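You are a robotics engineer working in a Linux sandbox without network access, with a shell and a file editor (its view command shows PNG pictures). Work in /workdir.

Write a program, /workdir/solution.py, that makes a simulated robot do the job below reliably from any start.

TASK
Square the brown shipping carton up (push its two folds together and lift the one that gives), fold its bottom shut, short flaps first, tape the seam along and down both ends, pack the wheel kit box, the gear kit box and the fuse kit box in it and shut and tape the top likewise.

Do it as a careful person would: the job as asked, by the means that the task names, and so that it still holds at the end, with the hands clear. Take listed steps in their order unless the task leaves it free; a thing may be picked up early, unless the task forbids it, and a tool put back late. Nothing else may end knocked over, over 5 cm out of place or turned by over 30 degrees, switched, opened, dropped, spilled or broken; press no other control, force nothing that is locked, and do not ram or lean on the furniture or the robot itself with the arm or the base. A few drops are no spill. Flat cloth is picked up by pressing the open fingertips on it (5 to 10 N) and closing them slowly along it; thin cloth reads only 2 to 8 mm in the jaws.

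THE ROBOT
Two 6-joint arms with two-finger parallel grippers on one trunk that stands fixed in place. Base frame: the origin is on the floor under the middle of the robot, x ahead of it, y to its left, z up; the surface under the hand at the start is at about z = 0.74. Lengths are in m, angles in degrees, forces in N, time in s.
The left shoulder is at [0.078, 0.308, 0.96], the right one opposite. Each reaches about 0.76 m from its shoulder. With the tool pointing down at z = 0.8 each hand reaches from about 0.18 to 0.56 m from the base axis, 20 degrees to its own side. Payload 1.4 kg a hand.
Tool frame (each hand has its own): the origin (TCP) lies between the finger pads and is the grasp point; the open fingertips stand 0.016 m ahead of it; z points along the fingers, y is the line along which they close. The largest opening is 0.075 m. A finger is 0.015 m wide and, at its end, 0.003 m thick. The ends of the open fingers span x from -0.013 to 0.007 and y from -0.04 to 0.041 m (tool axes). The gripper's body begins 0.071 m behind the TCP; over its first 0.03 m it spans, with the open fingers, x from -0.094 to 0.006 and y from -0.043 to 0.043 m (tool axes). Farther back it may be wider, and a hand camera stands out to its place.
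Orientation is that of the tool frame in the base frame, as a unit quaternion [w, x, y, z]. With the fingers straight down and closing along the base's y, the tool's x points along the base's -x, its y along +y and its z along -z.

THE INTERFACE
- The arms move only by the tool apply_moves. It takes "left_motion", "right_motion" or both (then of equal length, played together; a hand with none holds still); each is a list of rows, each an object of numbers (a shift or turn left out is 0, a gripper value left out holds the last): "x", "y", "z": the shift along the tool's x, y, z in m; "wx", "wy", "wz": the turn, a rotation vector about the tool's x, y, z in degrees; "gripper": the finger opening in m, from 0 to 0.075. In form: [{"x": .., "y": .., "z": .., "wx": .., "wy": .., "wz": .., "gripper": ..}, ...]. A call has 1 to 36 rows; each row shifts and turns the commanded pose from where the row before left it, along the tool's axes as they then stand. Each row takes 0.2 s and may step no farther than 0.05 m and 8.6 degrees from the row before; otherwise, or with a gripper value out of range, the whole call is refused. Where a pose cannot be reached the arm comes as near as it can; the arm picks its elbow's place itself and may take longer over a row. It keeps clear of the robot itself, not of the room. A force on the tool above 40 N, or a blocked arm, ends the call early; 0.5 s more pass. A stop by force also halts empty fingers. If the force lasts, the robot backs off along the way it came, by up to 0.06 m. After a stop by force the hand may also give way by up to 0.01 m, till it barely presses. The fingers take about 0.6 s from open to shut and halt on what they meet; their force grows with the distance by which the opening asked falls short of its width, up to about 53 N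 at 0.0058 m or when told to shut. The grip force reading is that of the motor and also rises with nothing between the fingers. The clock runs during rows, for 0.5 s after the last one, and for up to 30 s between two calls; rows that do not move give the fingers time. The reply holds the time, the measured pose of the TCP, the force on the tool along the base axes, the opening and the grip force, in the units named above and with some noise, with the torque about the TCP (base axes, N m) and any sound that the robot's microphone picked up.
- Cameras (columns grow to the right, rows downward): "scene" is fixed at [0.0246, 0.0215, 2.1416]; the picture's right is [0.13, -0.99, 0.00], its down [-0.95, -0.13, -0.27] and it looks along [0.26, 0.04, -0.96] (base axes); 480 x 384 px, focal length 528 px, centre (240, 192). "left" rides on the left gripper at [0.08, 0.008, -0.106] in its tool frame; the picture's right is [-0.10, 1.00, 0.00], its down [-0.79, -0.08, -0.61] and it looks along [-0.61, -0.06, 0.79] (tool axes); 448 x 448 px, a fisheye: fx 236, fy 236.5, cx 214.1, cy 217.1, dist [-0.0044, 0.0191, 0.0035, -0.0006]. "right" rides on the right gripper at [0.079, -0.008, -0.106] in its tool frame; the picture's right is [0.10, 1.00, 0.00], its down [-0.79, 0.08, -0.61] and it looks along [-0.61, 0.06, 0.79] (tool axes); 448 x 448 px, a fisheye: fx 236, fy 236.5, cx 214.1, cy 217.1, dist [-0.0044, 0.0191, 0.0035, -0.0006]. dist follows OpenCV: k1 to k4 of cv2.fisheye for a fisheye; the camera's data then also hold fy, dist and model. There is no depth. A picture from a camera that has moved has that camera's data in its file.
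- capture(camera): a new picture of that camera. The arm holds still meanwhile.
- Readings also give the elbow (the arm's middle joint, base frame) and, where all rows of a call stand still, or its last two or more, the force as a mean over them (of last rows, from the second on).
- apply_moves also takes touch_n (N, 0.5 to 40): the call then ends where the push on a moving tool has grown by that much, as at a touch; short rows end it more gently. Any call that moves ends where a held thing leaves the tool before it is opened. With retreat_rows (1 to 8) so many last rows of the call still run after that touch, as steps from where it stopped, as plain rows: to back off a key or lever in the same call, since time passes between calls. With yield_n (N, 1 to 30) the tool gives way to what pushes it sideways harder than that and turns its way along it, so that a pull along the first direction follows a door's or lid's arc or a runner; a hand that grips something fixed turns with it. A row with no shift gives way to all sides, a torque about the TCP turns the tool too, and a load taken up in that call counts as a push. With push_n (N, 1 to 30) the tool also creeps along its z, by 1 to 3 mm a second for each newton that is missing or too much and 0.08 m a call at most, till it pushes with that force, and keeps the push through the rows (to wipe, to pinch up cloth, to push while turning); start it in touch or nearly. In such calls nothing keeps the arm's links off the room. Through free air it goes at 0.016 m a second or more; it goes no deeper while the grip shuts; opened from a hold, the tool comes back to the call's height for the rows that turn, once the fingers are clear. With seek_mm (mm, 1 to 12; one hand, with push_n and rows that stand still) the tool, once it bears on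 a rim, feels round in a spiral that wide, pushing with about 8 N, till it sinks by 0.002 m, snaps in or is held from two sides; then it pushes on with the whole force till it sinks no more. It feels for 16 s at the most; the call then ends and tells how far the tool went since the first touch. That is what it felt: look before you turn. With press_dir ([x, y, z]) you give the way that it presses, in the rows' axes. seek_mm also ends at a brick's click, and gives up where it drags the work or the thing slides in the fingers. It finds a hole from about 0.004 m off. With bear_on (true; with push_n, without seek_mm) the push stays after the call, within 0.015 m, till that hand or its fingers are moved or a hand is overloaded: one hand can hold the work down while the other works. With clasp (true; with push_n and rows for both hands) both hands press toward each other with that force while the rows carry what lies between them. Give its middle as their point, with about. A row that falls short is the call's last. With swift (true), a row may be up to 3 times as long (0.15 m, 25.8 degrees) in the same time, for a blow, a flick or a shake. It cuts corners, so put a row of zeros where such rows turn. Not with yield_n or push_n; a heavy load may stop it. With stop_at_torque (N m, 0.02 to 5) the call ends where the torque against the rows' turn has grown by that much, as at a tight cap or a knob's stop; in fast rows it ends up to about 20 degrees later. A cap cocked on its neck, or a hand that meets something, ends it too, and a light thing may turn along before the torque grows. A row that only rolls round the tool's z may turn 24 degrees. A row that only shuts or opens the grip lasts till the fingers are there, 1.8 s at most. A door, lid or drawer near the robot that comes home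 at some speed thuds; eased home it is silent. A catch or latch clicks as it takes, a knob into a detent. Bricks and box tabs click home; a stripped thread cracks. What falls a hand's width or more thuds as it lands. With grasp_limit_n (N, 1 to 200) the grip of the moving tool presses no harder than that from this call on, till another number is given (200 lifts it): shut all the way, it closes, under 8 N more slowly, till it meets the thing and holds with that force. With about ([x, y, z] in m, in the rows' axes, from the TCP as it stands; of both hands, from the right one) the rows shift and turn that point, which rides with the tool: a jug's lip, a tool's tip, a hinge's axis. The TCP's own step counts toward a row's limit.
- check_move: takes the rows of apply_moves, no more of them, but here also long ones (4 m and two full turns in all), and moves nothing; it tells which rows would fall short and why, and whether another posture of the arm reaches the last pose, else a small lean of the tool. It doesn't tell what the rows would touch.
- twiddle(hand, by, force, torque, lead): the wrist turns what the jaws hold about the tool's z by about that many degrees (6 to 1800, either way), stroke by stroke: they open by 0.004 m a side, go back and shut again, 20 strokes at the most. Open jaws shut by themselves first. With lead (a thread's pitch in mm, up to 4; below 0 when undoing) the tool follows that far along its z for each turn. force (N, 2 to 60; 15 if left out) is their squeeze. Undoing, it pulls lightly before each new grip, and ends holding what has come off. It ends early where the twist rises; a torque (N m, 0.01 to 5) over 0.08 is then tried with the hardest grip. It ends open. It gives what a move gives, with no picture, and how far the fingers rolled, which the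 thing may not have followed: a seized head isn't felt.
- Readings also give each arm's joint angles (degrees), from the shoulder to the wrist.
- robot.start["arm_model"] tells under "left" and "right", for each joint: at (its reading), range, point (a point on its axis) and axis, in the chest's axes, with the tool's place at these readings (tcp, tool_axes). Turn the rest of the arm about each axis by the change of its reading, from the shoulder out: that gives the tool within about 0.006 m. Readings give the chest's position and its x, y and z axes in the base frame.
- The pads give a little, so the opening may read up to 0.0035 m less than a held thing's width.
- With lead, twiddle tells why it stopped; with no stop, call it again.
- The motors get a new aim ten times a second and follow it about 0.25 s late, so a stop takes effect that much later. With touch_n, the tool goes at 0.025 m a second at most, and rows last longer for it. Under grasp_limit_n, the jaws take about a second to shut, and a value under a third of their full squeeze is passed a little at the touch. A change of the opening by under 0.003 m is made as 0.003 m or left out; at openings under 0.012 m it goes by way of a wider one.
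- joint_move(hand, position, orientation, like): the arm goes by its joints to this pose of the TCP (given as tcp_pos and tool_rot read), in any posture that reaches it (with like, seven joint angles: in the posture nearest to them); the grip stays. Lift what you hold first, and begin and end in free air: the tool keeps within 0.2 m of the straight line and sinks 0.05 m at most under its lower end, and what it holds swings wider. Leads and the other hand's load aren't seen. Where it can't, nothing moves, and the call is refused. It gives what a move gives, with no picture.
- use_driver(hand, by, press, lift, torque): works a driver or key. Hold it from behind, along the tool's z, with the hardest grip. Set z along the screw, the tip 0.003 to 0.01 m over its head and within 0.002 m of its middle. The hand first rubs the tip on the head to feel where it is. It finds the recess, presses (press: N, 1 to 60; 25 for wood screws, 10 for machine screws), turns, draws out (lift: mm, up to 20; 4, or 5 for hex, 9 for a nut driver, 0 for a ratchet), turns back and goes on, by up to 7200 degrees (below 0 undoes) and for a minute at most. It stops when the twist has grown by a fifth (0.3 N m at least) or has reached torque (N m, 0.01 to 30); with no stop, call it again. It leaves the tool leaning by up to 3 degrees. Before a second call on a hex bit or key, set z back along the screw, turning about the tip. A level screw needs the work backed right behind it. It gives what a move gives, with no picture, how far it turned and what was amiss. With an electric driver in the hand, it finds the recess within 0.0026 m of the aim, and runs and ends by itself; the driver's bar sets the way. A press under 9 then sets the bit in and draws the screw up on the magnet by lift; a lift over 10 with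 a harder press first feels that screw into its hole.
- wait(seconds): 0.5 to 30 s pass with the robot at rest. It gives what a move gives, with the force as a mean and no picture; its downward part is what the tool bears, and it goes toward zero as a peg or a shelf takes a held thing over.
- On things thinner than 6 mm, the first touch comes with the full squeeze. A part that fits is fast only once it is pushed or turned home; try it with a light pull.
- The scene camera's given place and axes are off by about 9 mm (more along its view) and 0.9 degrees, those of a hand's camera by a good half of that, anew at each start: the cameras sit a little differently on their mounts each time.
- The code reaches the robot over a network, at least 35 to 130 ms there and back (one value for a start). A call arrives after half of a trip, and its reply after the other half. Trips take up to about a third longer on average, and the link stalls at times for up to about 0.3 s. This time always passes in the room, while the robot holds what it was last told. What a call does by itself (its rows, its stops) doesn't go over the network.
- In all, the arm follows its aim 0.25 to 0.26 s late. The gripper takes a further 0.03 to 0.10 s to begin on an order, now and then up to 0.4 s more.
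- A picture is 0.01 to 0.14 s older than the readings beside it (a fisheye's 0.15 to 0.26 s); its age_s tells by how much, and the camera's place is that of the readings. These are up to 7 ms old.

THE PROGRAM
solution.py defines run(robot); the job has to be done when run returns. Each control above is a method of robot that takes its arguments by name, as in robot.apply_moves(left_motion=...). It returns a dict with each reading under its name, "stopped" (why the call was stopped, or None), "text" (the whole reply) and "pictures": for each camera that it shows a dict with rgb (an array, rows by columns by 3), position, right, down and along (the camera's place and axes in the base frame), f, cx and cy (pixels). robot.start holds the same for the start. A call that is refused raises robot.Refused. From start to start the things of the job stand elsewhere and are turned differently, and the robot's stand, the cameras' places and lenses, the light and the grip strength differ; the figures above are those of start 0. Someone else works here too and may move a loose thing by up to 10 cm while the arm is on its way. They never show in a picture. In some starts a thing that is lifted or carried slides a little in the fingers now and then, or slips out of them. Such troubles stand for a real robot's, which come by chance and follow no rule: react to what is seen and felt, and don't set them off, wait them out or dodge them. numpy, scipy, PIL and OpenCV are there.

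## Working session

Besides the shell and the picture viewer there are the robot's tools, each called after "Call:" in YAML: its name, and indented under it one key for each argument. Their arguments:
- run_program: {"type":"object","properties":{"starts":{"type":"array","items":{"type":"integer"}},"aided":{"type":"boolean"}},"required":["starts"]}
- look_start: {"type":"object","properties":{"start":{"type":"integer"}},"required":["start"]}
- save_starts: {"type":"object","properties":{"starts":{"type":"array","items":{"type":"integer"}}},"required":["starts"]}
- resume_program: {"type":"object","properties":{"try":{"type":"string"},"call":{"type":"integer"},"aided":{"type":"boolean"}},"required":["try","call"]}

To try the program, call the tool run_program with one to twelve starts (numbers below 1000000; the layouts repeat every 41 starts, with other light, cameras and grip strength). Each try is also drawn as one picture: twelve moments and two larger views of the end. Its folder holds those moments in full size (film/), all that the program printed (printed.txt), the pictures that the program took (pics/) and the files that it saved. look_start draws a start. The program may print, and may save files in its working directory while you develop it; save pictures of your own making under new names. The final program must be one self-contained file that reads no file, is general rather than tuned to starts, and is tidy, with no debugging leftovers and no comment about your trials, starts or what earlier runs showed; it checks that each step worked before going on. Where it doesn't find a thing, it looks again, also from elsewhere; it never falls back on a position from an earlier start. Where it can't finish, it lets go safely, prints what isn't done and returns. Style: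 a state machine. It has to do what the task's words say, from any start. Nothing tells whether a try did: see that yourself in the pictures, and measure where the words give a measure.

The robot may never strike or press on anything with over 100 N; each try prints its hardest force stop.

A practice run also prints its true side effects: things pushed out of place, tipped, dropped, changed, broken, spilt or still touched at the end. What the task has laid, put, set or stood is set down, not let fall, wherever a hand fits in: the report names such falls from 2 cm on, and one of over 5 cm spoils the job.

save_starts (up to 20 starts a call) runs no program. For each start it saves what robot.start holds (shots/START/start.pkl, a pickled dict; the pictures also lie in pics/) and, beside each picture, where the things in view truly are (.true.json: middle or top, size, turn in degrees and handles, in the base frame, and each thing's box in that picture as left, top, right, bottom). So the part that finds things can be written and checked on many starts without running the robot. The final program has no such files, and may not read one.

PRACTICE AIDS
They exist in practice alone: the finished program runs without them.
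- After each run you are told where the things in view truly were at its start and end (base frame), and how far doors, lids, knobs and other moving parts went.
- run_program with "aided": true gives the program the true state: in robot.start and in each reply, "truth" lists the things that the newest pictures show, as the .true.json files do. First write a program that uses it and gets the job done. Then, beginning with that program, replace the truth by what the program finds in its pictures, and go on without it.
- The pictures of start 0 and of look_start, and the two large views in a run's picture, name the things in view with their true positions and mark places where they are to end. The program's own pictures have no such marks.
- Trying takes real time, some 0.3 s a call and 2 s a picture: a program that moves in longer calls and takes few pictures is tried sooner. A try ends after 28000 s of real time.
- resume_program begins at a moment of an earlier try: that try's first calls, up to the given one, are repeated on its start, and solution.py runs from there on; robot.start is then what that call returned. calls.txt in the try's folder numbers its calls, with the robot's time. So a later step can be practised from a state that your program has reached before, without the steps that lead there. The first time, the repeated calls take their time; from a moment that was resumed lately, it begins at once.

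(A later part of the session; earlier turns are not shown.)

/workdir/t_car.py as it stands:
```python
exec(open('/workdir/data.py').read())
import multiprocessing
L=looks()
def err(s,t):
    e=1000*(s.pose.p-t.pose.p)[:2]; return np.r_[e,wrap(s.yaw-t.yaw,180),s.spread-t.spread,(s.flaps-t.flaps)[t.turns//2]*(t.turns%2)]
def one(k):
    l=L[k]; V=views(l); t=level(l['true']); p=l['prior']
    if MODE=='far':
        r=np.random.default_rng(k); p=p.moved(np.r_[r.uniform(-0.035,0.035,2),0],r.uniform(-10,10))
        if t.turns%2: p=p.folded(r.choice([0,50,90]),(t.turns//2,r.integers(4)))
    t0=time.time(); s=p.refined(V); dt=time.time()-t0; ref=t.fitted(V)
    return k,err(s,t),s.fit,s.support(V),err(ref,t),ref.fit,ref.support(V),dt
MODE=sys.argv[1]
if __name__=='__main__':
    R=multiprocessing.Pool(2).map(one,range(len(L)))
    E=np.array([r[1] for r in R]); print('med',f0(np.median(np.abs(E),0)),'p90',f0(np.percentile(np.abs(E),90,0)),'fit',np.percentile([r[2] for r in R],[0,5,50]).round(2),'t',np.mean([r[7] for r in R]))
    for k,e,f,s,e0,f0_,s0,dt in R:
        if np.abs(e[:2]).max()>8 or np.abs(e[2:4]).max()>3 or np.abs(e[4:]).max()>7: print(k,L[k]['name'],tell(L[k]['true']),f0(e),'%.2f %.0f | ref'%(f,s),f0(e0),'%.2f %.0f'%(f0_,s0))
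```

```bash
cd /workdir; cat src/e_skills.py
```

```text
# ---------------------------------------------------------------- squaring the carton up and moving it

SHUT, OPEN = dict.fromkeys(HANDS, 0.0), dict.fromkeys(HANDS, 0.075)
TRAVEL = dict(arc=True, step=0.05, turn=8)
PARK = {'left': Pose((0.3, 0.42, 1.03), down(0, 20))}


def reachable(*keys, margin=3):
    return all(inverse(hand, goal)[1] > margin for key in keys for hand, goal in key.items())


def eased(hand, goal, about=None):
    """The goal, leant about the fingertips (or that point) toward the shoulder as far as the arm needs to reach it."""
    about = goal.at(TIP) if about is None else about
    axis = np.cross(about - shoulder(hand), Z)
    leant = (Pose(about, rot(axis, angle)) @ goal.shifted(-about) for angle in range(0, 61, 3))
    return next((pose for pose in leant if reachable({hand: pose}, margin=5)), goal)


def raised(key, by):
    return {hand: eased(hand, goal.free().shifted(by * Z)) for hand, goal in key.items()}


def pointing(hand, points):
    """The most upright way for the fingers to touch all of these points, or None."""
    for pitch in range(10, 56, 5):
        R = down(azimuth(np.mean(points, 0) - shoulder(hand)), pitch)
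        if reachable(*({hand: touch(point, R)} for point in points), margin=12):
            return R


def slide(rig, carton, place, turn):
    """Press on the flat carton with the fingertips, slide it to the place and turn it."""
    way = heading(90 - turn / 2)
    arm = way * min(np.array([0.155, 0.095]) / np.maximum(np.abs(way @ carton.pose.R)[::2], 1e-6))

    def tracks(arms, turn):
        return {hand: [carton.moved(t * (place - carton.pose.p), t * turn).pose.at(arm @ carton.pose.R) + 0.004 * Z
                       for t in np.linspace(0, 1, 5)] for hand, arm in arms.items()}

    place = np.r_[place[:2], carton.pose.p[2]]
    paths = tracks({'left': arm, 'right': -arm}, turn)
    if pointing('left', paths['left']) is None:
        paths, turn = tracks({'right': np.zeros(3)}, 0), 0
    tools = {hand: pointing(hand, path) for hand, path in paths.items()}
    if any(R is None for R in tools.values()):
        raise Trouble('the flat carton is out of reach')
    drags = {hand: np.vstack([np.zeros(3), -2.8 * unit(np.diff(path, axis=0) + 1e-9)]) for hand, path in paths.items()}
    keys = [{hand: touch(paths[hand][k], R, force=5.5 * Z + drags[hand][k]) for hand, R in tools.items()} for k in range(5)]
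    rig.move(raised(keys[0], 0.05), grip=dict.fromkeys(tools, 0.0), **TRAVEL)
    rig.move(raised(keys[0], 0.005), *keys, step=0.012, turn=3, rest=1)
    rig.move(raised(keys[-1], 0.005), raised(keys[-1], 0.06))
    return carton.moved(place - carton.pose.p, turn)


def ridge(angle):
    """Where the fold that gives is, from the carton's foot, at that spread."""
    return np.array([0, -Carton.LENGTH / 2 - Carton.WIDTH * cos(angle), Carton.WIDTH * sin(angle)])


def block(lean, force, gap=0.0):
    """The left fingertips on the table, against the fold that stays down."""
    return touch((0, Carton.LENGTH / 2 + 0.003 + gap, 0), down(0, 15, -lean), force=(0, force, 5))


def prise(rig, carton, push):
    """Push the two folds together and lift the right one."""
    def hands(angle, force, gap=0.0):
        tip = ridge(angle) - (0, 0.005 + gap, np.interp(angle, [0, 8, 90], [0, 0.003, 0.02]))
        tool = down(0, 15, np.interp(angle, [8, 45, 100], [-3, 5, 20]))
        return carton.foot.key(left=block(35 + max(angle - 30, 0) / 5, force, gap),
                               right=touch(tip, tool, force=(0, -force, 3 if angle == 0 else -1.5)))

    rig.move(raised(hands(0, 0, 0.012), 0.05), grip=SHUT, **TRAVEL)
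    rig.move(raised(hands(0, 0, 0.012), 0.006), hands(0, 0, 0.012), *(hands(0, force) for force in range(6, push + 1)),
             step=0.01, rest=2)
    rig.move(hands(8, push), hands(16, 0.8 * push), step=0.005)
    rig.move(hands(26, 10), hands(40, 6), *(hands(angle, 3.5) for angle in (55, 70, 85, 100)), step=0.012)
    rig.move(*(hands(angle, 0) for angle in (85, 70, 55, 40)), hands(30, 0, 0.02), step=0.02)
    rig.move(raised(hands(60, 0, 0.075), 0.04))
    return carton.opened(45)


def square(rig, carton, most, hold):
    """Straddle the upper right fold and bend the walls past square, since they spring back."""
    def fork(angle, effort=1.0):
        lead = min(0.012, 0.025 * cos(angle) / sin(angle)) - 0.003
        tip = ridge(angle) + (0, lead, np.interp(angle, [70, 95], [-0.012, -0.02]))
        goal = touch(tip, down(0, 15, 25), (0, -0.03, 0.016),
                     -effort * np.interp(angle, [45, 70, 100, 135], [0, 2.5, 3.5, 2]) * Y)
        return goal.loaded(goal.at((0, 0.03, 0.016)), effort * np.interp(angle, [85, 105, 135], [0, 7, 6]) * Z)

    foot, first = carton.foot, carton.spread
    away = foot.key(left=block(48, 0, 0.012), right=fork(first, 0).shifted(-0.025 * Y))
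    rig.move(raised(away, 0.06), grip={'left': 0.0, 'right': 0.06}, **TRAVEL)
    rig.move(raised(away, 0.006), foot.key(left=block(48, 0, 0.012), right=fork(first, 0).shifted(-0.012 * Y)),
             *(foot.key(left=block(48, 3), right=fork(a)) for a in np.linspace(first, 105, 7)), step=0.012)
    rig.move(foot.key(left=block(48, 0, 0.04).free().shifted(0.03 * Z)),
             foot.key(left=block(35, 0, 0.14).free().shifted(0.16 * Z)))
    rig.move(*(foot.key(right=fork(a)) for a in np.linspace(110, most, 5)), step=0.01)
    rig.wait(hold)
    rig.move(*(foot.key(right=fork(a, k)) for a, k in zip(np.linspace(most, 85, 7), np.linspace(0.7, 0, 7))), step=0.012)
    rig.move(foot.key(right=fork(85, 0).shifted((0, -0.03, 0.05))))
    return carton.opened(90)


def clasp(site, point, pitch, gap=0.0, force=0.0):
    """The closed fingertips of both hands against the end walls, on either side of the point."""
    return site.key(**{hand: touch(point + side * (0.116 + gap) * Y, down(0, pitch, -38 * side), (-0.003, 0, 0.016),
                                   side * force * Y) for hand, side in SIDE.items()})


def tumble(rig, carton, place):
    """Lift the carton by its end walls, off its centre, so that it swings by a quarter turn, and set it down."""
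    pivot = np.array([(-0.028, 0, 0), (-0.04, 0, -0.008), (-0.032, 0, 0)][carton.turns])
    after, site = carton.tipped(90).placed(place, 90), carton.site
    top = max(carton.tipped(a).pose.p[2] + (rot(Y, a) @ pivot)[2] for a in range(0, 91, 10)) + 0.012
    end = rot(Y, 90) @ pivot

    def aloft(t, height, pitch):
        between = site.toward(after.site, t)
        point = (pivot + t * (end - pivot)) * [1, 1, 0] + (height - between.p[2]) * Z
        return clasp(between, point, pitch, force=5.5)

    low = site.at(pivot)[2]
    last = next((pitch for pitch in range(-15, 15, 3) if reachable(aloft(1, top, pitch))), 15)
    first = min(last + 70, 62)
    rig.move(raised(clasp(site, pivot, first, 0.04), 0.1), grip=SHUT, **TRAVEL)
    rig.move(clasp(site, pivot, first, 0.02))
    rig.move(clasp(site, pivot, first), aloft(0, low, first), step=0.008)
    rig.move(*(aloft(t, low + rise * (top - low), first + roll * (last - first))
               for t, rise, roll in ((0.1, 0.4, 0.15), (0.5, 0.8, 0.45), (0.9, 1, 0.8), (1, 1, 1))), step=0.012, turn=4, rest=2)
    rig.move(clasp(after.site, end - 0.004 * Z, last, force=5.5), clasp(after.site, end, last, 0.003),
             clasp(after.site, end, last + 10, 0.025), step=0.008)
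    rig.move(raised(clasp(after.site, end, 20, 0.05), 0.1))
    return after


def shift(rig, carton, place, yaw):
    """Take the standing carton by its end walls and slide it to the place and the direction."""
    after = carton.placed(place, yaw)
    sites = [carton.site.toward(after.site, t) for t in np.linspace(0, 1, 5)]

    def ease(hand, pitch):
        return min(15, *(inverse(hand, clasp(site, 0 * Z, pitch, 0.02)[hand])[1] for site in sites))

    pitches = {hand: max(range(10, 71, 5), key=functools.partial(ease, hand)) for hand in HANDS}

    def hands(site, gap=0.0, force=0.0):
        return {hand: clasp(site, 0 * Z, pitch, gap, force)[hand] for hand, pitch in pitches.items()}

    rig.move(raised(hands(sites[0], 0.035), 0.13), grip=SHUT, **TRAVEL)
    rig.move(hands(sites[0], 0.02))
    rig.move(hands(sites[0]), *(hands(site, force=6) for site in sites), hands(sites[-1], 0.02), step=0.008, turn=3)
    rig.move(raised(hands(sites[-1], 0.035), 0.13))
    return after


# ---------------------------------------------------------------- folding the flaps


def facing(side, angle):
    """The directions along and across a flap on that side, at that angle."""
    return cos(angle) * Z - sin(angle) * side, sin(angle) * Z + cos(angle) * side


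def on_flap(site, hand, side, angle, radius, lean, gap=0.0, push=0.0, press=0.0):
    """The shut fingertips on the outside of the flap on that side (at a radius below zero: on its wall), pushing
    across it and pressing toward its hinge. At a lean of 40 the fingers' edge stands upright."""
    along, across = facing(side, angle)
    hinge = 0.111 * side + 0.047 * Z if side[1] else 0.077 * side + (0, 0.045, 0.051)
    point, force = hinge + radius * along + (0.002 + gap) * across, push * across + press * along
    if side[0] > 0:
        return site.key(left=touch(point + 0.003 * across, rot(Y, 1.7 * lean - 25) @ down(-90, 42), force=force))
    corner = (np.interp(angle, [60, 130], [-0.008, 0.007]), 0, 0.016)
    tools = (rot(Y, -tilt) @ down(azimuth(-side), lean) for tilt in range(4, 41, 3))
    goals = [site @ touch(point, tool, corner, force) for tool in tools]
    return {hand: next((goal for goal in goals if reachable({hand: goal}, margin=6)), goals[-1])}


def crease(rig, carton, side, hold):
    """Fold a flap down level while the other hand backs the wall opposite, and let it spring back halfway.

    The fingers' slanting edge pushes it from above, because the open tube collapses when squeezed from end to end.
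    """
    hand, other = HANDS if side.sum() > 0 else HANDS[::-1]
    flap = functools.partial(on_flap, carton.site, hand, side)
    brace = functools.partial(on_flap, carton.site, other, -side, 0, -0.012, 43 if side[1] else 35)
    rig.move(raised(flap(0, 0.056, 0, 0.025), 0.05) | raised(brace(0.03), 0.1), grip=SHUT, **TRAVEL)
    rig.move(flap(0, 0.06, 0, 0.025) | brace(0.01), step=0.02)
    angle, more = 10, 0.0
    for _ in range(14):
        push = (1 if side[1] else 1.45) * (np.interp(angle, [0, 30, 45], [2, 4.5, 6.5]) + np.clip(more, -2, 5))
        radius, lean, gap, press = (np.interp(angle, [20, 40], [0.056, 0.062]), np.interp(angle, [44, 88], [0, 20]),
                                    0.022 * max(sin(36 - angle), 0), np.interp(angle, [25, 40], [3, 0]))
        rig.move(flap(angle, radius, lean, gap, push, press) | brace(0, max(push * cos(angle) - 2, 1)), step=0.008)
        lag = (rig.pose(hand).at(TIP) - rig.goal(hand).at(TIP)) @ carton.site.R @ facing(side, angle)[1]
        if angle == 90:
            break
        angle, more = min(angle + np.clip(11 - 900 * lag, -5, 16), 90), more + 250 * lag
    rig.wait(hold)
    rig.move(flap(50, 0.062, 20) | brace(0.01), flap(15, 0.11, 30) | raised(brace(0.03), 0.1), step=0.02)
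    return carton.folded(50, carton.upper(side))


def overfold(rig, carton, hold):
    """Bend both short flaps deep into the carton, so that they spring back no farther than to level."""
    def both(*stroke):
        return on_flap(carton.site, 'left', Y, *stroke) | on_flap(carton.site, 'right', -Y, *stroke)

    rig.move(both(10, 0.11, 35), grip=SHUT, **TRAVEL)
    rig.move(both(25, 0.062, 35), both(55, 0.06, 35, 0, 1.5), both(90, 0.058, 35, 0, 4.5), both(115, 0.055, 30, 0, 5),
             both(135, 0.052, 24, 0, 5.5), both(148, 0.05, 20, 0, 6), step=0.01)
    rig.wait(hold)
    rig.move(both(125, 0.052, 27), both(90, 0.058, 35), both(45, 0.062, 35), both(10, 0.11, 35), step=0.015)
    return carton.folded(90, carton.upper(Y), carton.upper(-Y))


def straddle(site, up, force=0.0):
    """The left fingertips over the two long flaps, one on each."""
    return site.key(left=touch((0, 0.045, 0.051 + up), down(-90, 42), (0, 0, 0.014), force * Z))


def hold_shut(rig, carton):
    rig.move(straddle(carton.site, 0.09), grip={'left': 0.07}, **TRAVEL)
    rig.move(straddle(carton.site, 0.06), straddle(carton.site, 0.03, 3), straddle(carton.site, 0.004, 16), step=0.01)
    return carton.folded(90, carton.upper(X), carton.upper(-X))


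# ---------------------------------------------------------------- the tape gun

TAPING_GRASP = Pose(Gun.GRIP, down(180, -20))


def holding(pose, grasp, weight=4.3):
    return (pose @ grasp).loaded(pose.at(Gun.CENTRE), -weight * Z)


def take_gun(rig, gun, grasp):
    rig.move(raised({'right': gun.pose @ grasp}, 0.075), grip={'right': 0.06}, **TRAVEL)
    rig.move({'right': gun.pose @ grasp}, step=0.015, rest=2)
    if not 0.018 < rig.grip('right', 0.0) < 0.028:
        raise Trouble('the fingers missed the handle of the tape gun')


def lay_gun(rig, gun, grasp):
    rig.move({'right': holding(gun.pose.shifted(0.008 * Z), grasp)}, {'right': gun.pose @ grasp}, step=0.015, rest=2)
    rig.grip('right', 0.06)
    rig.move(raised({'right': gun.pose @ grasp}, 0.075))


def handy(gun, wall, margin):
    """Whether the right hand can take the gun for taping where it lies, with its wrist motor clear of the wall."""
    goal = gun.pose @ TAPING_GRASP
    points, axes, _ = links('right', inverse('right', goal)[0])
    return (reachable({'right': goal}, {'right': goal.shifted(0.04 * Z)}, margin=margin)
            and (points[4] - 0.075 * axes[4])[1] > wall + 0.036 + 0.003 * margin)


def turn_gun(rig, gun, after):
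    over = [pose.shifted(0.012 * Z) for pose in (gun.pose, after.pose)]
    grasps = [Pose(Gun.GRIP, down(0, pitch)) for pitch in range(10, 51, 5)]
    grasp = next((g for g in grasps if reachable(*({'right': pose @ g} for pose in over), margin=8)), grasps[-1])
    take_gun(rig, gun, grasp)
    rig.move(*({'right': holding(pose, grasp)} for pose in over), step=0.015, turn=4)
    lay_gun(rig, after, grasp)
    return after


def rolling(site, along, up, slope, out=0.0, lift=0.0):
    """The gun on the seam, with the roller at that place, the handle at that slope, and a force on the roller."""
    R = rot(X, slope) @ np.column_stack([-Y, Z, -X])
    roller = np.array([0, along, up])
    goal = holding(Pose(roller - R @ Gun.ROLLER, R), TAPING_GRASP)
    return site.key(right=goal.loaded(roller, np.array([0, out, lift])))


def tape(rig, carton):
    """Roll the tape up the far end, along the seam and down the near end, and cut it there."""
    site, end, top = carton.site, 0.123, 0.065
    roll, press = functools.partial(rolling, site), functools.partial(on_flap, site @ Pose(0.04 * Y, np.eye(3)), 'left', X, 90)
    rig.move(roll(-0.18, 0.15, 90), arc=True, step=0.04, turn=6)
    rig.move(roll(-end - 0.03, 0.07, 100), roll(-end - 0.025, 0.005, 100), step=0.015, rest=1)
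    rig.move(roll(-end, 0.005, 100), roll(-end, 0.005, 100, -6), roll(-end, 0.05, 100, -6), roll(-end, 0.062, 100, -3),
             roll(-0.11, 0.07, 98), roll(-0.094, 0.07, 95), roll(-0.092, top, 95, -1, 6), roll(-0.08, top, 90, -1, 8),
             roll(-0.04, top, 76, 0, 8), step=0.005, turn=4)
    rig.move(straddle(site, 0.03))
    rig.move(press(-0.03, 35, 0.035), grip={'left': 0.0})
    rig.move(press(0.012, 35, 0.015), press(0.012, 35, -0.002, 16), step=0.012)
    rig.move(roll(0, top, 55, 0, 8), roll(0.04, top, 38, 0, 8), roll(0.08, top, 28, 0, 8), step=0.008, turn=4)
    rig.move(roll(0.115, top, 25, 0, 7), roll(0.125, top, 25, 0, 3), roll(0.132, 0.06, 25), roll(0.13, 0.035, 28),
             roll(end, 0.035, 28, 6), roll(end, -0.008, 34, 6), roll(end, -0.008, 57, 4), step=0.005, turn=4, rest=1)
    rig.move(roll(end + 0.035, -0.005, 50), step=0.008)
    rig.move(press(0.012, 35, 0.04))
    rig.move(PARK, **TRAVEL)
    rig.move(roll(end + 0.04, 0.12, 55), roll(-0.1, 0.12, 75), roll(-0.18, 0.15, 90))


# ---------------------------------------------------------------- the kit boxes


def grasp_of(kit, along=0.0, pitch=0.0, lean=0.0):
    """The tool's pose in the kit's own axes: across its width, near its top."""
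    return touch((along, 0, kit.size[2] - 0.018), down(0, pitch, lean))


def take_kit(rig, hand, kit, grasp):
    rig.move(raised({hand: kit.pose @ grasp}, 0.15), grip={hand: 0.075}, **TRAVEL)
    rig.move(raised({hand: kit.pose @ grasp}, 0.04))
    rig.move({hand: kit.pose @ grasp}, step=0.012, rest=2)
    if abs(rig.grip(hand, 0.0, 12) - kit.size[1]) > 0.006:
        raise Trouble('the fingers missed the ' + kit.name)


def carried(pose, grasp, up):
    return (pose.shifted(up * Z) @ grasp).loaded(pose.p, -1.0 * Z)


def set_kit(rig, hand, kit, grasp, rise):
    rig.move({hand: carried(kit.pose, grasp, 0.01)}, step=0.015)
    rig.move({hand: (kit.pose @ grasp).loaded(kit.pose.p, 1.5 * Z)}, step=0.005, rest=2)
    rig.grip(hand, kit.size[1] + 0.006)
    rig.move(raised({hand: kit.pose @ grasp}, 0.035), step=0.012)
    rig.move(raised({hand: kit.pose @ grasp}, rise))
    return kit


def hand_over(rig, kit, place):
    """The left hand sets the kit down where the right one reaches it."""
    kit = kit.headed(-90)
    after = kit.but(pose=Pose((*place, TABLE), rot(Z, -90)))
    beside = Pose((kit.pose.p[0], min(kit.pose.p[1], place[1] + 0.1), kit.pose.p[2]), after.pose.R)
    grasps = (grasp_of(kit, 0, pitch, lean) for lean in range(0, 40, 3) for pitch in (8, 16))
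    grasp = next((g for g in grasps if reachable(*({'left': carried(pose, g, 0.015)} for pose in (kit.pose, beside)))), None)
    if grasp is None:
        raise Trouble('the %s is out of reach' % kit.name)
    take_kit(rig, 'left', kit, grasp)
    rig.move(*({'left': carried(pose, grasp, 0.012)} for pose in (kit.pose, beside, after.pose.shifted(0.008 * Z))), step=0.02)
    return set_kit(rig, 'left', after, grasp, 0.15)


def stow(rig, kit, carton, berth):
    """The right hand sets the kit on the carton's floor."""
    across, along, tilt, off, pitch = berth
    kit = kit.headed(90)
    after = kit.but(pose=carton.site @ Pose((across, along, -0.047), rot(Y, -tilt) @ rot(Z, 90)))
    grasp = grasp_of(kit, off, pitch)
    take_kit(rig, 'right', kit, grasp)
    rig.move(*({'right': eased('right', carried(pose, grasp, 0.2))} for pose in (kit.pose, after.pose)))
    rig.move({'right': carried(after.pose, grasp, 0.14)}, step=0.015)
    return set_kit(rig, 'right', after, grasp, 0.18)
```

```bash
cd /workdir; cat src/f_job.py; cat dev2.py; cat mk.sh sm.sh lg2.sh; cat data.py t_car.py
```

```text
# ---------------------------------------------------------------- the job

SURVEY = {
    'left': [(16, 41, 49, 66, 58, 82), (22, 16, 136, -15, 45, 77), (-8, 2, 117, 65, 48, 97), (64, 1, 98, 78, 142, 82),
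             (69, -29, 108, 72, 130, 59), (47, 14, 123, 21, 131, -51), (41, 29, 93, 69, 91, -89), (-8, 23, 77, 69, 45, -59)],
    'right': [(-31, 0, 146, 9, 54, 84), (39, -23, 120, 71, 141, 40), (-23, 44, 73, 77, 58, 46), (-6, 43, 40, 79, 115, 37),
              (13, 30, 88, 79, 127, -56), (30, 4, 115, 58, 128, -90), (9, 17, 76, 75, 59, -69), (-25, 24, 80, 65, 70, -67)]}
BERTHS = [(0.033, -0.03, 10, 0.022, -3), (-0.033, 0.0, -5, 0.0, 0), (0.033, 0.058, 9, -0.023, 18)]
SIGHT = unit([-0.12, 0, 1])


class Job:
    """The state machine. Each state is a method that returns the next one; `decide` picks it by what was last seen."""

    def __init__(self, robot):
        self.rig, self.tries = Rig(robot), collections.Counter()
        self.carton, self.gun, self.kits = Carton(), Gun(), kits()
        self.taped, self.packed = 0, 0

    def run(self):
        state = self.survey
        while state:
            state = state()

    def viewpoint(self, hand, target, turn=0, pitch=45, distance=0.36):
        R = down(azimuth(target - shoulder(hand)) + turn, pitch)
        return {hand: eased(hand, Pose(target - R @ (self.rig.arms[hand].mount.p + distance * SIGHT), R), target)}

    def survey(self):
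        rig, views = self.rig, []
        for pair in zip(*SURVEY.values()):
            rig.move({hand: forward(hand, np.array(q, float)) for hand, q in zip(HANDS, pair)}, rest=1, **TRAVEL)
            views += [rig.view(hand) for hand in HANDS]
        errors, share = calibrate(views, {hand: arm.mount for hand, arm in rig.arms.items()})
        for hand, arm in rig.arms.items():
            arm.errors = errors[hand]
        for view in views:
            view.pose = camera_pose(view.hand, view.q, rig.arms[view.hand].mount, errors[view.hand])
        self.carton, self.gun, *self.kits = (thing.found(views) for thing in (self.carton, self.gun, *self.kits))
        self.mat, self.gun_home = np.median([kit.pose.p for kit in self.kits], 0), self.gun
        return self.look

    def place(self, step):
        x, y, _ = self.mat
        near, right = max(x - 0.135, 0.39), max(y - 0.44, self.gun.pose.p[1] + 0.26, -0.28)
        return np.array({'spin': (x - 0.07, y - 0.35), 'square': (near, y - 0.385), 'fold': (near, min(y - 0.22, -0.05)),
                         'tape': (max(near, 0.44), min(y - 0.225, -0.145)), 'pack': (near, right),
                         'stage': (max(x - 0.155, 0.31), right + (0.225, 0.23, 0.28)[self.packed % 3]), 'gun': (max(x - 0.07, 0.42), y - 0.64)}[step])

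    def astray(self, step, yaw, distance=0.02, turn=5):
        return (np.linalg.norm(self.carton.pose.p[:2] - self.place(step)) > distance
                or abs(wrap(self.carton.yaw - yaw, 360 if self.carton.spread < 10 else 180)) > turn)

    def look(self):
        centre = self.carton.pose.p * [1, 1, 0] + max(self.carton.pose.p[2], 0.83) * Z
        self.rig.move(self.viewpoint('left', centre) | self.viewpoint('right', centre, 25), grip=OPEN, rest=1, **TRAVEL)
        self.carton = self.carton.refined([self.rig.view(hand) for hand in HANDS])
        return self.decide

    def decide(self):
        carton = self.carton
        if carton.spread < 10:
            return self.lay if self.astray('square', 90) else self.open
        if carton.turns == 0 and abs(carton.spread - 90) > 5:
            return self.square
        if self.taped == 2:
            return self.finish
        if carton.turns != (1, 3)[self.taped]:
            return self.tumble
        if self.taped and self.packed < 3:
            return self.pack
        return self.fold_short if min(carton.flaps[carton.upper(side)] for side in (Y, -Y)) < 83 else self.fold_long

    def lay(self):
        turn = wrap(90 - self.carton.yaw)
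        self.carton = slide(self.rig, self.carton, self.place('spin' if abs(turn) > 40 else 'square'), np.clip(turn, -40, 40))
        return self.look

    def open(self):
        self.tries['open'] += 1
        self.carton = prise(self.rig, self.carton, min(16 + 4 * self.tries['open'], 28))
        return self.look

    def square(self):
        self.tries['square'] += 1
        self.carton = square(self.rig, self.carton, 135, 6 * self.tries['square'])
        return self.look

    def tumble(self):
        if self.carton.turns == 1 and self.astray('fold', 90, 0.06, 12):
            self.carton = shift(self.rig, self.carton, self.place('fold'), 90)
        else:
            self.carton = tumble(self.rig, self.carton, self.place('fold'))
        return self.look

    def pack(self):
        kit = self.kits[self.packed]
        if self.astray('pack', 90, 0.03, 8):
            self.carton = shift(self.rig, self.carton, self.place('pack'), 90)
        elif not reachable({'right': carried(kit.headed(90).pose, grasp_of(kit, *BERTHS[self.packed][3:]), 0.015)}):
            self.rig.move(self.viewpoint('left', kit.pose.p, 0, 20, 0.3), grip=OPEN, rest=1, **TRAVEL)
            kit = kit.refined([self.rig.view('left')])
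            self.kits[self.packed] = hand_over(self.rig, kit, self.place('stage'))
        else:
            self.rig.move(PARK | self.viewpoint('right', kit.pose.p, 0, 15, 0.34), grip=OPEN, rest=1, **TRAVEL)
            kit = kit.refined([self.rig.view('right')])
            self.kits[self.packed] = stow(self.rig, kit, self.carton, BERTHS[self.packed])
            self.packed += 1
        return self.look

    def fold_short(self):
        carton = self.carton
        fresh = [side for side in (-Y, Y) if carton.flaps[carton.upper(side)] < 30]
        if self.astray('fold', 90, 0.04, 10):
            self.carton = shift(self.rig, carton, self.place('fold'), 90)
        elif fresh:
            self.carton = crease(self.rig, carton, fresh[0], 0.5)
        else:
            self.carton = overfold(self.rig, carton, 8)
        return self.look

    def fold_long(self):
        carton = self.carton
        fresh = [side for side in (-X, X) if carton.flaps[carton.upper(side)] < 40]
        if self.astray('tape', 128, 0.02, 4.5):
            self.carton = shift(self.rig, carton, self.place('tape'), 127)
        elif fresh:
            self.carton = crease(self.rig, carton, fresh[0], 4)
        else:
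            return self.tape
        return self.look

    def find_gun(self):
        target = self.gun.pose.at((-0.02, 0, 0))
        self.rig.move(self.viewpoint('right', target, 0, 10, 0.3), grip={'right': 0.075}, rest=1, **TRAVEL)
        self.gun = self.gun.refined([self.rig.view('right')])

    def tape(self):
        rig = self.rig
        self.carton = hold_shut(rig, self.carton)
        self.find_gun()
        self.gun_home, wall = self.gun, self.mat[1] - 0.885
        if not handy(self.gun, wall, 3):
            way = np.r_[self.place('gun') - self.gun.pose.p[:2], 0]
            guns = (self.gun.moved(t * way, turn) for t in (0, 0.25, 0.5, 0.75, 1) for turn in range(0, 80 - round(self.gun.yaw), 5))
            self.gun = turn_gun(rig, self.gun, next(gun for gun in guns if handy(gun, wall, 9)))
            self.find_gun()
        take_gun(rig, self.gun, TAPING_GRASP)
        above = {'right': eased('right', holding(self.gun.pose.shifted((0, 0.03, 0.2)), TAPING_GRASP))}
        rig.move({'right': holding(self.gun.pose.shifted(0.07 * Z), TAPING_GRASP)}, above, step=0.02)
        tape(rig, self.carton)
        rig.move(above, arc=True, step=0.04, turn=6)
        rig.move({'right': holding(self.gun.pose.shifted(0.07 * Z), TAPING_GRASP)}, step=0.02)
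        lay_gun(rig, self.gun, TAPING_GRASP)
        self.taped += 1
        self.find_gun()
        self.gun = turn_gun(self.rig, self.gun, self.gun_home)
        return self.look

    def finish(self):
        if abs(wrap(self.gun.yaw - self.gun_home.yaw)) > 15:
            self.find_gun()
            self.gun = turn_gun(self.rig, self.gun, self.gun_home)


def run(robot):
    Job(robot).run()

# ---------------------------------------------------------------- development only
import pickle, base64, time, traceback, sys, types
_LOG = []
def log(*a):
    if not _LOG: _LOG.append(open('log.txt', 'w'))
    print(*a, file=_LOG[0], flush=True)
def f3(v): return '[' + ' '.join('%.3f' % a for a in v) + ']'
def f0(v): return '[' + ' '.join('%d' % round(a) for a in v) + ']'
D = types.SimpleNamespace(truth={}, job=None, looks=[], gauge=Pose([0, 0, -0.004], np.eye(3)), state='', true=None)
class Counted:
    def __init__(s, robot, n=0):
        s.robot, s.n, s.start, s.Refused = robot, n, robot.start, robot.Refused
    def __getattr__(s, name):
        f = getattr(s.robot, name)
        def call(**k):
            s.n += 1
            r = f(**k)
            if name == 'capture': D.truth.update({t['name']: t for t in r.get('truth') or []})
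            else:
                D.truth = {}
                extra = [l for l in r['text'].split('\n') if l and not l.startswith(('time', 'left_', 'right_', 'chest', 'left joints', 'right joints'))]
                if extra: log('   >> #%d' % s.n, ' | '.join(extra)[:200].replace('heard: ', '').replace('rip, ', 'r'))
            return r
        return call
def caller():
    f = sys._getframe(2)
    while f.f_code.co_name in ('move', 'send', '_send'): f = f.f_back
    return '%s:%d' % (f.f_code.co_name, f.f_lineno - f.f_code.co_firstlineno)
_send0 = Rig.send
def _send(g, orders, options):
    try: _send0(g, orders, options)
    finally:
        for h in orders:
            P, G = g.pose(h), orders[h][-1].goal
            log('  . #%d %s %s p%s e%s er%s F%s ff%s g%.0f' % (g.robot.n, caller(), h[0], f3(P.at(TIP)), f0((P.at(TIP) - G.at(TIP)) * 1000), f0(rotvec(P.R @ G.R.T)), f0(g.reading[h + '_force']), f0(G.wrench[:3]), 1000 * g.width(h)))
    if re.match(OPT.get('peek', '$'), caller()): peek(caller())
Rig.send = _send
NAMES = ('left', 'back', 'right', 'front')
def true_carton(prior):
    T = {k.replace('brown shipping carton', '').strip(): t for k, t in D.truth.items() if 'carton' in k}
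    c = prior.but(flaps=prior.flaps.copy()); known = np.zeros((2, 4), bool)
    for w, n in enumerate(NAMES):
        if n + ' wall' in T: c.spread = 180 - T[n + ' wall']['now'] if n == 'back' else T[n + ' wall']['now']
        for e, m in enumerate(('bottom', 'top')):
            if '%s %s flap' % (n, m) in T: c.flaps[e, w] = T['%s %s flap' % (n, m)]['now']; known[e, w] = True
    A, B = [], []
    for w, n in enumerate(NAMES):
        t = T.get('' if n == 'front' else n + ' wall')
        if t: A.append(c.wall(w).mean(0)); B.append(t['centre'])
        for e, m in enumerate(('bottom', 'top')):
            t = T.get('%s %s flap' % (n, m))
            if t: A += [c.flap(e, w).mean(0), c.flap(e, w)[:2].mean(0)]; B += [t['centre'], t['pivot']]
    if len(A) < 4: return None
    A, B = np.array(A), D.gauge.at(np.array(B)); R = Rotation.align_vectors(B - B.mean(0), A - A.mean(0))[0].as_matrix()
    return c.but(pose=Pose(B.mean(0) - R @ A.mean(0), R), known=known)
def true_thing(thing):
    if isinstance(thing, Carton): return true_carton(thing)
    t = D.truth.get('red tape gun' if isinstance(thing, Gun) else thing.name)
    if not t: return None
    p = np.array(t['centre']) - (0 if isinstance(thing, Gun) else thing.size[2] / 2) * Z
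    return thing.but(pose=D.gauge @ Pose(p, rot(Z, t['yaw'])), tilt=t['tilt'])
def tell(t):
    if t is None: return 'None'
    s = '%s y%.0f' % (f3(t.pose.p), t.yaw)
    if isinstance(t, Carton):
        tilt = math.degrees(math.acos(min(1, np.abs(t.pose.R[2]).max())))
        s += ' t%d%s sp%.0f ' % (t.turns, '+%.0f' % tilt if tilt > 1.5 else '', t.spread) + ''.join(f0(f) if np.abs(f).max() > 2.5 else '-' for f in t.flaps)
    return s + (' tilt%d' % t.tilt if getattr(t, 'tilt', 0) else '')
def peek(tag):
    D.job.rig.robot.capture(camera='scene'); t = true_carton(D.true or D.job.carton); D.true = t or D.true
    log('   peek', tag, tell(t))
def pack_view(v):
    return dict(png=cv2.imencode('.png', v.rgb)[1].tobytes(), hand=v.hand, q=v.q, p=v.pose.p, R=v.pose.R, focal=v.focal, centre=v.centre, lens=v.lens)
def dump(t): return t and dict(vars(t), pose=(t.pose.p, t.pose.R), cls=type(t).__name__)
def watch(cls, name):
    plain = getattr(cls, name)
    def method(self, views, *a, **k):
        if getattr(D, 'busy', 0): return plain(self, views, *a, **k)
        D.busy = 1; t0 = time.time()
        try: seen = plain(self, views, *a, **k)
        finally: D.busy = 0
        true = true_thing((D.true or self) if cls is Carton else self)
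        if cls is Carton and true: D.true = true
        D.looks.append(dict(state=D.state, n=D.job.rig.robot.n, how=name, views=[pack_view(v) for v in views] if name != 'found' or cls is Carton else None, prior=dump(self), seen=dump(seen), true=dump(true)))
        err = ''
        if true and seen:
            err = ' e%s %.0f' % (f0(1000 * (seen.pose.p - true.pose.p)[:2]), wrap(seen.yaw - true.yaw, 180))
            if cls is Carton and true.spread > 10: err += ' s%.0f f%s' % (seen.spread - true.spread, f0((seen.flaps - true.flaps)[true.turns // 2]))
        log('  %s %s %s%s fit%.2f' % (name[0], getattr(self, 'name', cls.__name__)[:3], tell(true) if true else '?' + tell(seen), err, seen.fit if seen else 0))
        if true and name == 'refined' and cls.__name__ in OPT.get('truth', '') and (cls is not Carton or true.spread > 10):
            if cls is Carton:
                R = rot(Z, true.yaw - 90) @ rot(Y, 90 * true.turns) @ Carton().pose.R
                return true.but(pose=Pose(true.pose.p, R)).rested()
            return true
        return seen
    setattr(cls, name, method)
for _c in (Carton, Gun, Kit):
    for _n in ('found', 'refined'): watch(_c, _n)
_view0 = Rig.view
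def _view(g, hand):
    v = _view0(g, hand)
    if D.state == 'survey': D.early = {**getattr(D, 'early', {}), **D.truth}; D.truth = dict(D.early)
    return v
Rig.view = _view
def gauge(job):
    P = [(t.pose.p, s.pose.p) for s in job.kits + [job.carton] * 3 for t in [true_thing(s)] if t and np.linalg.norm(t.pose.p - s.pose.p) < 0.04]
    if len(P) < 4: return
    A, B = (np.array(P)[:, k, :2] @ [1, 1j] for k in (0, 1)); w = np.angle(np.vdot(A - A.mean(), B - B.mean())); t = B.mean() - np.exp(1j * w) * A.mean()
    D.gauge = Pose([t.real, t.imag, -0.004], rot(Z, math.degrees(w))); log('  gauge %s %.1f' % (f3(D.gauge.p), math.degrees(w)))
def freeze(o):
    if isinstance(o, Pose): return ('#P', o.p, o.R, o.wrench)
    if isinstance(o, Order): return ('#O', [freeze(x) for x in o])
    if isinstance(o, (Thing, Arm, Rig, Job)): return ('#C', type(o).__name__, {k: freeze(v) for k, v in vars(o).items() if k not in ('robot', 'views')})
    if type(o) is dict: return {k: freeze(v) for k, v in o.items() if k not in ('pictures', 'truth')}
    if type(o) is list: return [freeze(x) for x in o]
    return o
def thaw(o):
    if type(o) is tuple and o and type(o[0]) is str:
        if o[0] == '#P': return Pose(*o[1:])
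        if o[0] == '#O': return Order(*thaw(o[1]))
        if o[0] == '#C':
            c = globals()[o[1]]; x = c.__new__(c); vars(x).update(thaw(o[2])); return x
    if type(o) is dict: return {k: thaw(v) for k, v in o.items()}
    if type(o) is list: return [thaw(x) for x in o]
    return o
def traced(name, f):
    @functools.wraps(f)
    def state(job):
        D.state = name; n = job.rig.robot.n
        if name not in ('look', 'decide'): log('== %s #%d t%.0f' % (name, n, job.rig.reading['time']))
        if name == 'decide' or name == 'look':
            pickle.dump(dict(job=freeze(job), n=n, state=name, gauge=freeze(D.gauge), true=freeze(D.true)), open('ck_%d.pkl' % n, 'wb'))
        if eval(OPT.get('stop', '0'), globals(), dict(job=job, state=name)): return None
        out = f(job)
        if name == 'survey': gauge(job)
        return out
    return state
def run(robot):
    if CHECKPOINT:
        ck = pickle.loads(base64.b64decode(CHECKPOINT)); init = Rig.__init__; Rig.__init__ = lambda g, r: None; job = Job(robot); Rig.__init__ = init; vars(job).update(vars(thaw(ck['job'])))
        job.rig.robot = Counted(robot, ck['n']); D.gauge, D.true = thaw(ck['gauge']), thaw(ck['true']); Job.survey = lambda j: getattr(j, ck['state'])
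    else: job = Job(Counted(robot))
    D.job = job
    for name in STATES:
        if hasattr(Job, name) and not (CHECKPOINT and name == 'survey'): setattr(Job, name, traced(name, getattr(Job, name)))
    try: job.run()
    except Exception: log('!!', [(x.name, x.lineno) for x in traceback.extract_tb(sys.exc_info()[2])][2:], repr(sys.exc_info()[1])[:200])
    log('== end #%d t%.0f' % (job.rig.robot.n, job.rig.reading['time']))
    pickle.dump(D.looks, open('looks.pkl', 'wb'))
STATES = 'survey look decide lay open square tumble pack fold_short fold_long tape finish recover give_up'.split()
#!/bin/bash
# mk.sh "dict(opts)" [ck.pkl] [patch.py]  -> dev solution.py
(cat src/?_*.py dev2.py; echo "OPT = ${1:-{\}}"; if [ -n "$2" ]; then echo "CHECKPOINT = '$(base64 -w0 $2)'"; else echo "CHECKPOINT = None"; fi; [ -n "$3" ] && cat $3) > solution.py
python3 -c "exec(open('solution.py').read())"; date
#!/bin/bash
# sm.sh [run prefix] [grep -v pattern] : short logs of the last run call
p=${1:-$(./last.sh | sed 's/.*runs.//;s/_.*//')}
for d in runs/${p}_*; do echo "#### $d"; grep -Ev "${2:-^  \. }" $d/log.txt | cut -c1-${3:-170}; done
#!/bin/bash
# lg2.sh regex [run] : short log plus the call lines that match
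d=${2:-$(./last.sh)}; awk -v r="$1" '!/^  \. /||$0~r' $d/log.txt | sed 's/^ *\. //;s/^ *//' | cut -c1-170
"""all carton looks with truth"""
exec(open('/workdir/lib.py').read())
def looks(pattern='0*',cls='Carton'):
    out=[]
    for f in sorted(glob.glob('/workdir/runs/%s/looks.pkl'%pattern)):
        last=None
        for l in pickle.load(open(f,'rb')):
            if l['prior']['cls']!=cls or not l['true']: continue
            t=thing(l['true'])
            if l['how']=='refined' and l['views']: out.append(dict(name='%s#%d'%(f.split('/')[-2].replace('_start','s'),l['n']),packed=l['views'],prior=thing(l['prior']),true=t,last=last,seen=thing(l['seen'])))
            last=t
    return out
def views(l): return [unpack(v) for v in l['packed']]
def level(t):
    R=rot(Z,t.yaw-90)@rot(Y,90*t.turns)@Carton().pose.R
    return t.but(pose=Pose(t.pose.p,R)).rested() if t.spread>10 else t.but(pose=Pose([*t.pose.p[:2],TABLE+0.0065],R))
def f0(v): return '['+' '.join('%d'%round(a) for a in v)+']'
def tell(t): return 'y%.0f t%d sp%.0f '%(t.yaw,t.turns,t.spread)+''.join(f0(f) if np.abs(f).max()>4 else '-' for f in t.flaps)
exec(open('/workdir/data.py').read())
L=looks()
def err(s,t):
    e=1000*(s.pose.p-t.pose.p)[:2]; return np.r_[e,wrap(s.yaw-t.yaw,180),s.spread-t.spread,(s.flaps-t.flaps)[t.turns//2]*(t.turns%2)]
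def one(k):
    l=L[k]; V=views(l); t=level(l['true']); p=l['prior']
    if MODE=='far':
        r=np.random.default_rng(k); p=p.moved(np.r_[r.uniform(-0.035,0.035,2),0],r.uniform(-10,10))
        if t.turns%2: p=p.folded(r.choice([0,50,90]),(t.turns//2,r.integers(4)))
    t0=time.time(); s=p.refined(V); dt=time.time()-t0; ref=t.fitted(V)
    return k,err(s,t),s.fit,s.support(V),err(ref,t),ref.fit,ref.support(V),dt
MODE=sys.argv[1]
if __name__=='__main__':
    R=multiprocessing.Pool(2).map(one,range(len(L)))
    E=np.array([r[1] for r in R]); print('med',f0(np.median(np.abs(E),0)),'p90',f0(np.percentile(np.abs(E),90,0)),'fit',np.percentile([r[2] for r in R],[0,5,50]).round(2),'t',np.mean([r[7] for r in R]))
    for k,e,f,s,e0,f0_,s0,dt in R:
        if np.abs(e[:2]).max()>8 or np.abs(e[2:4]).max()>3 or np.abs(e[4:]).max()>7: print(k,L[k]['name'],tell(L[k]['true']),f0(e),'%.2f %.0f | ref'%(f,s),f0(e0),'%.2f %.0f'%(f0_,s0))
```

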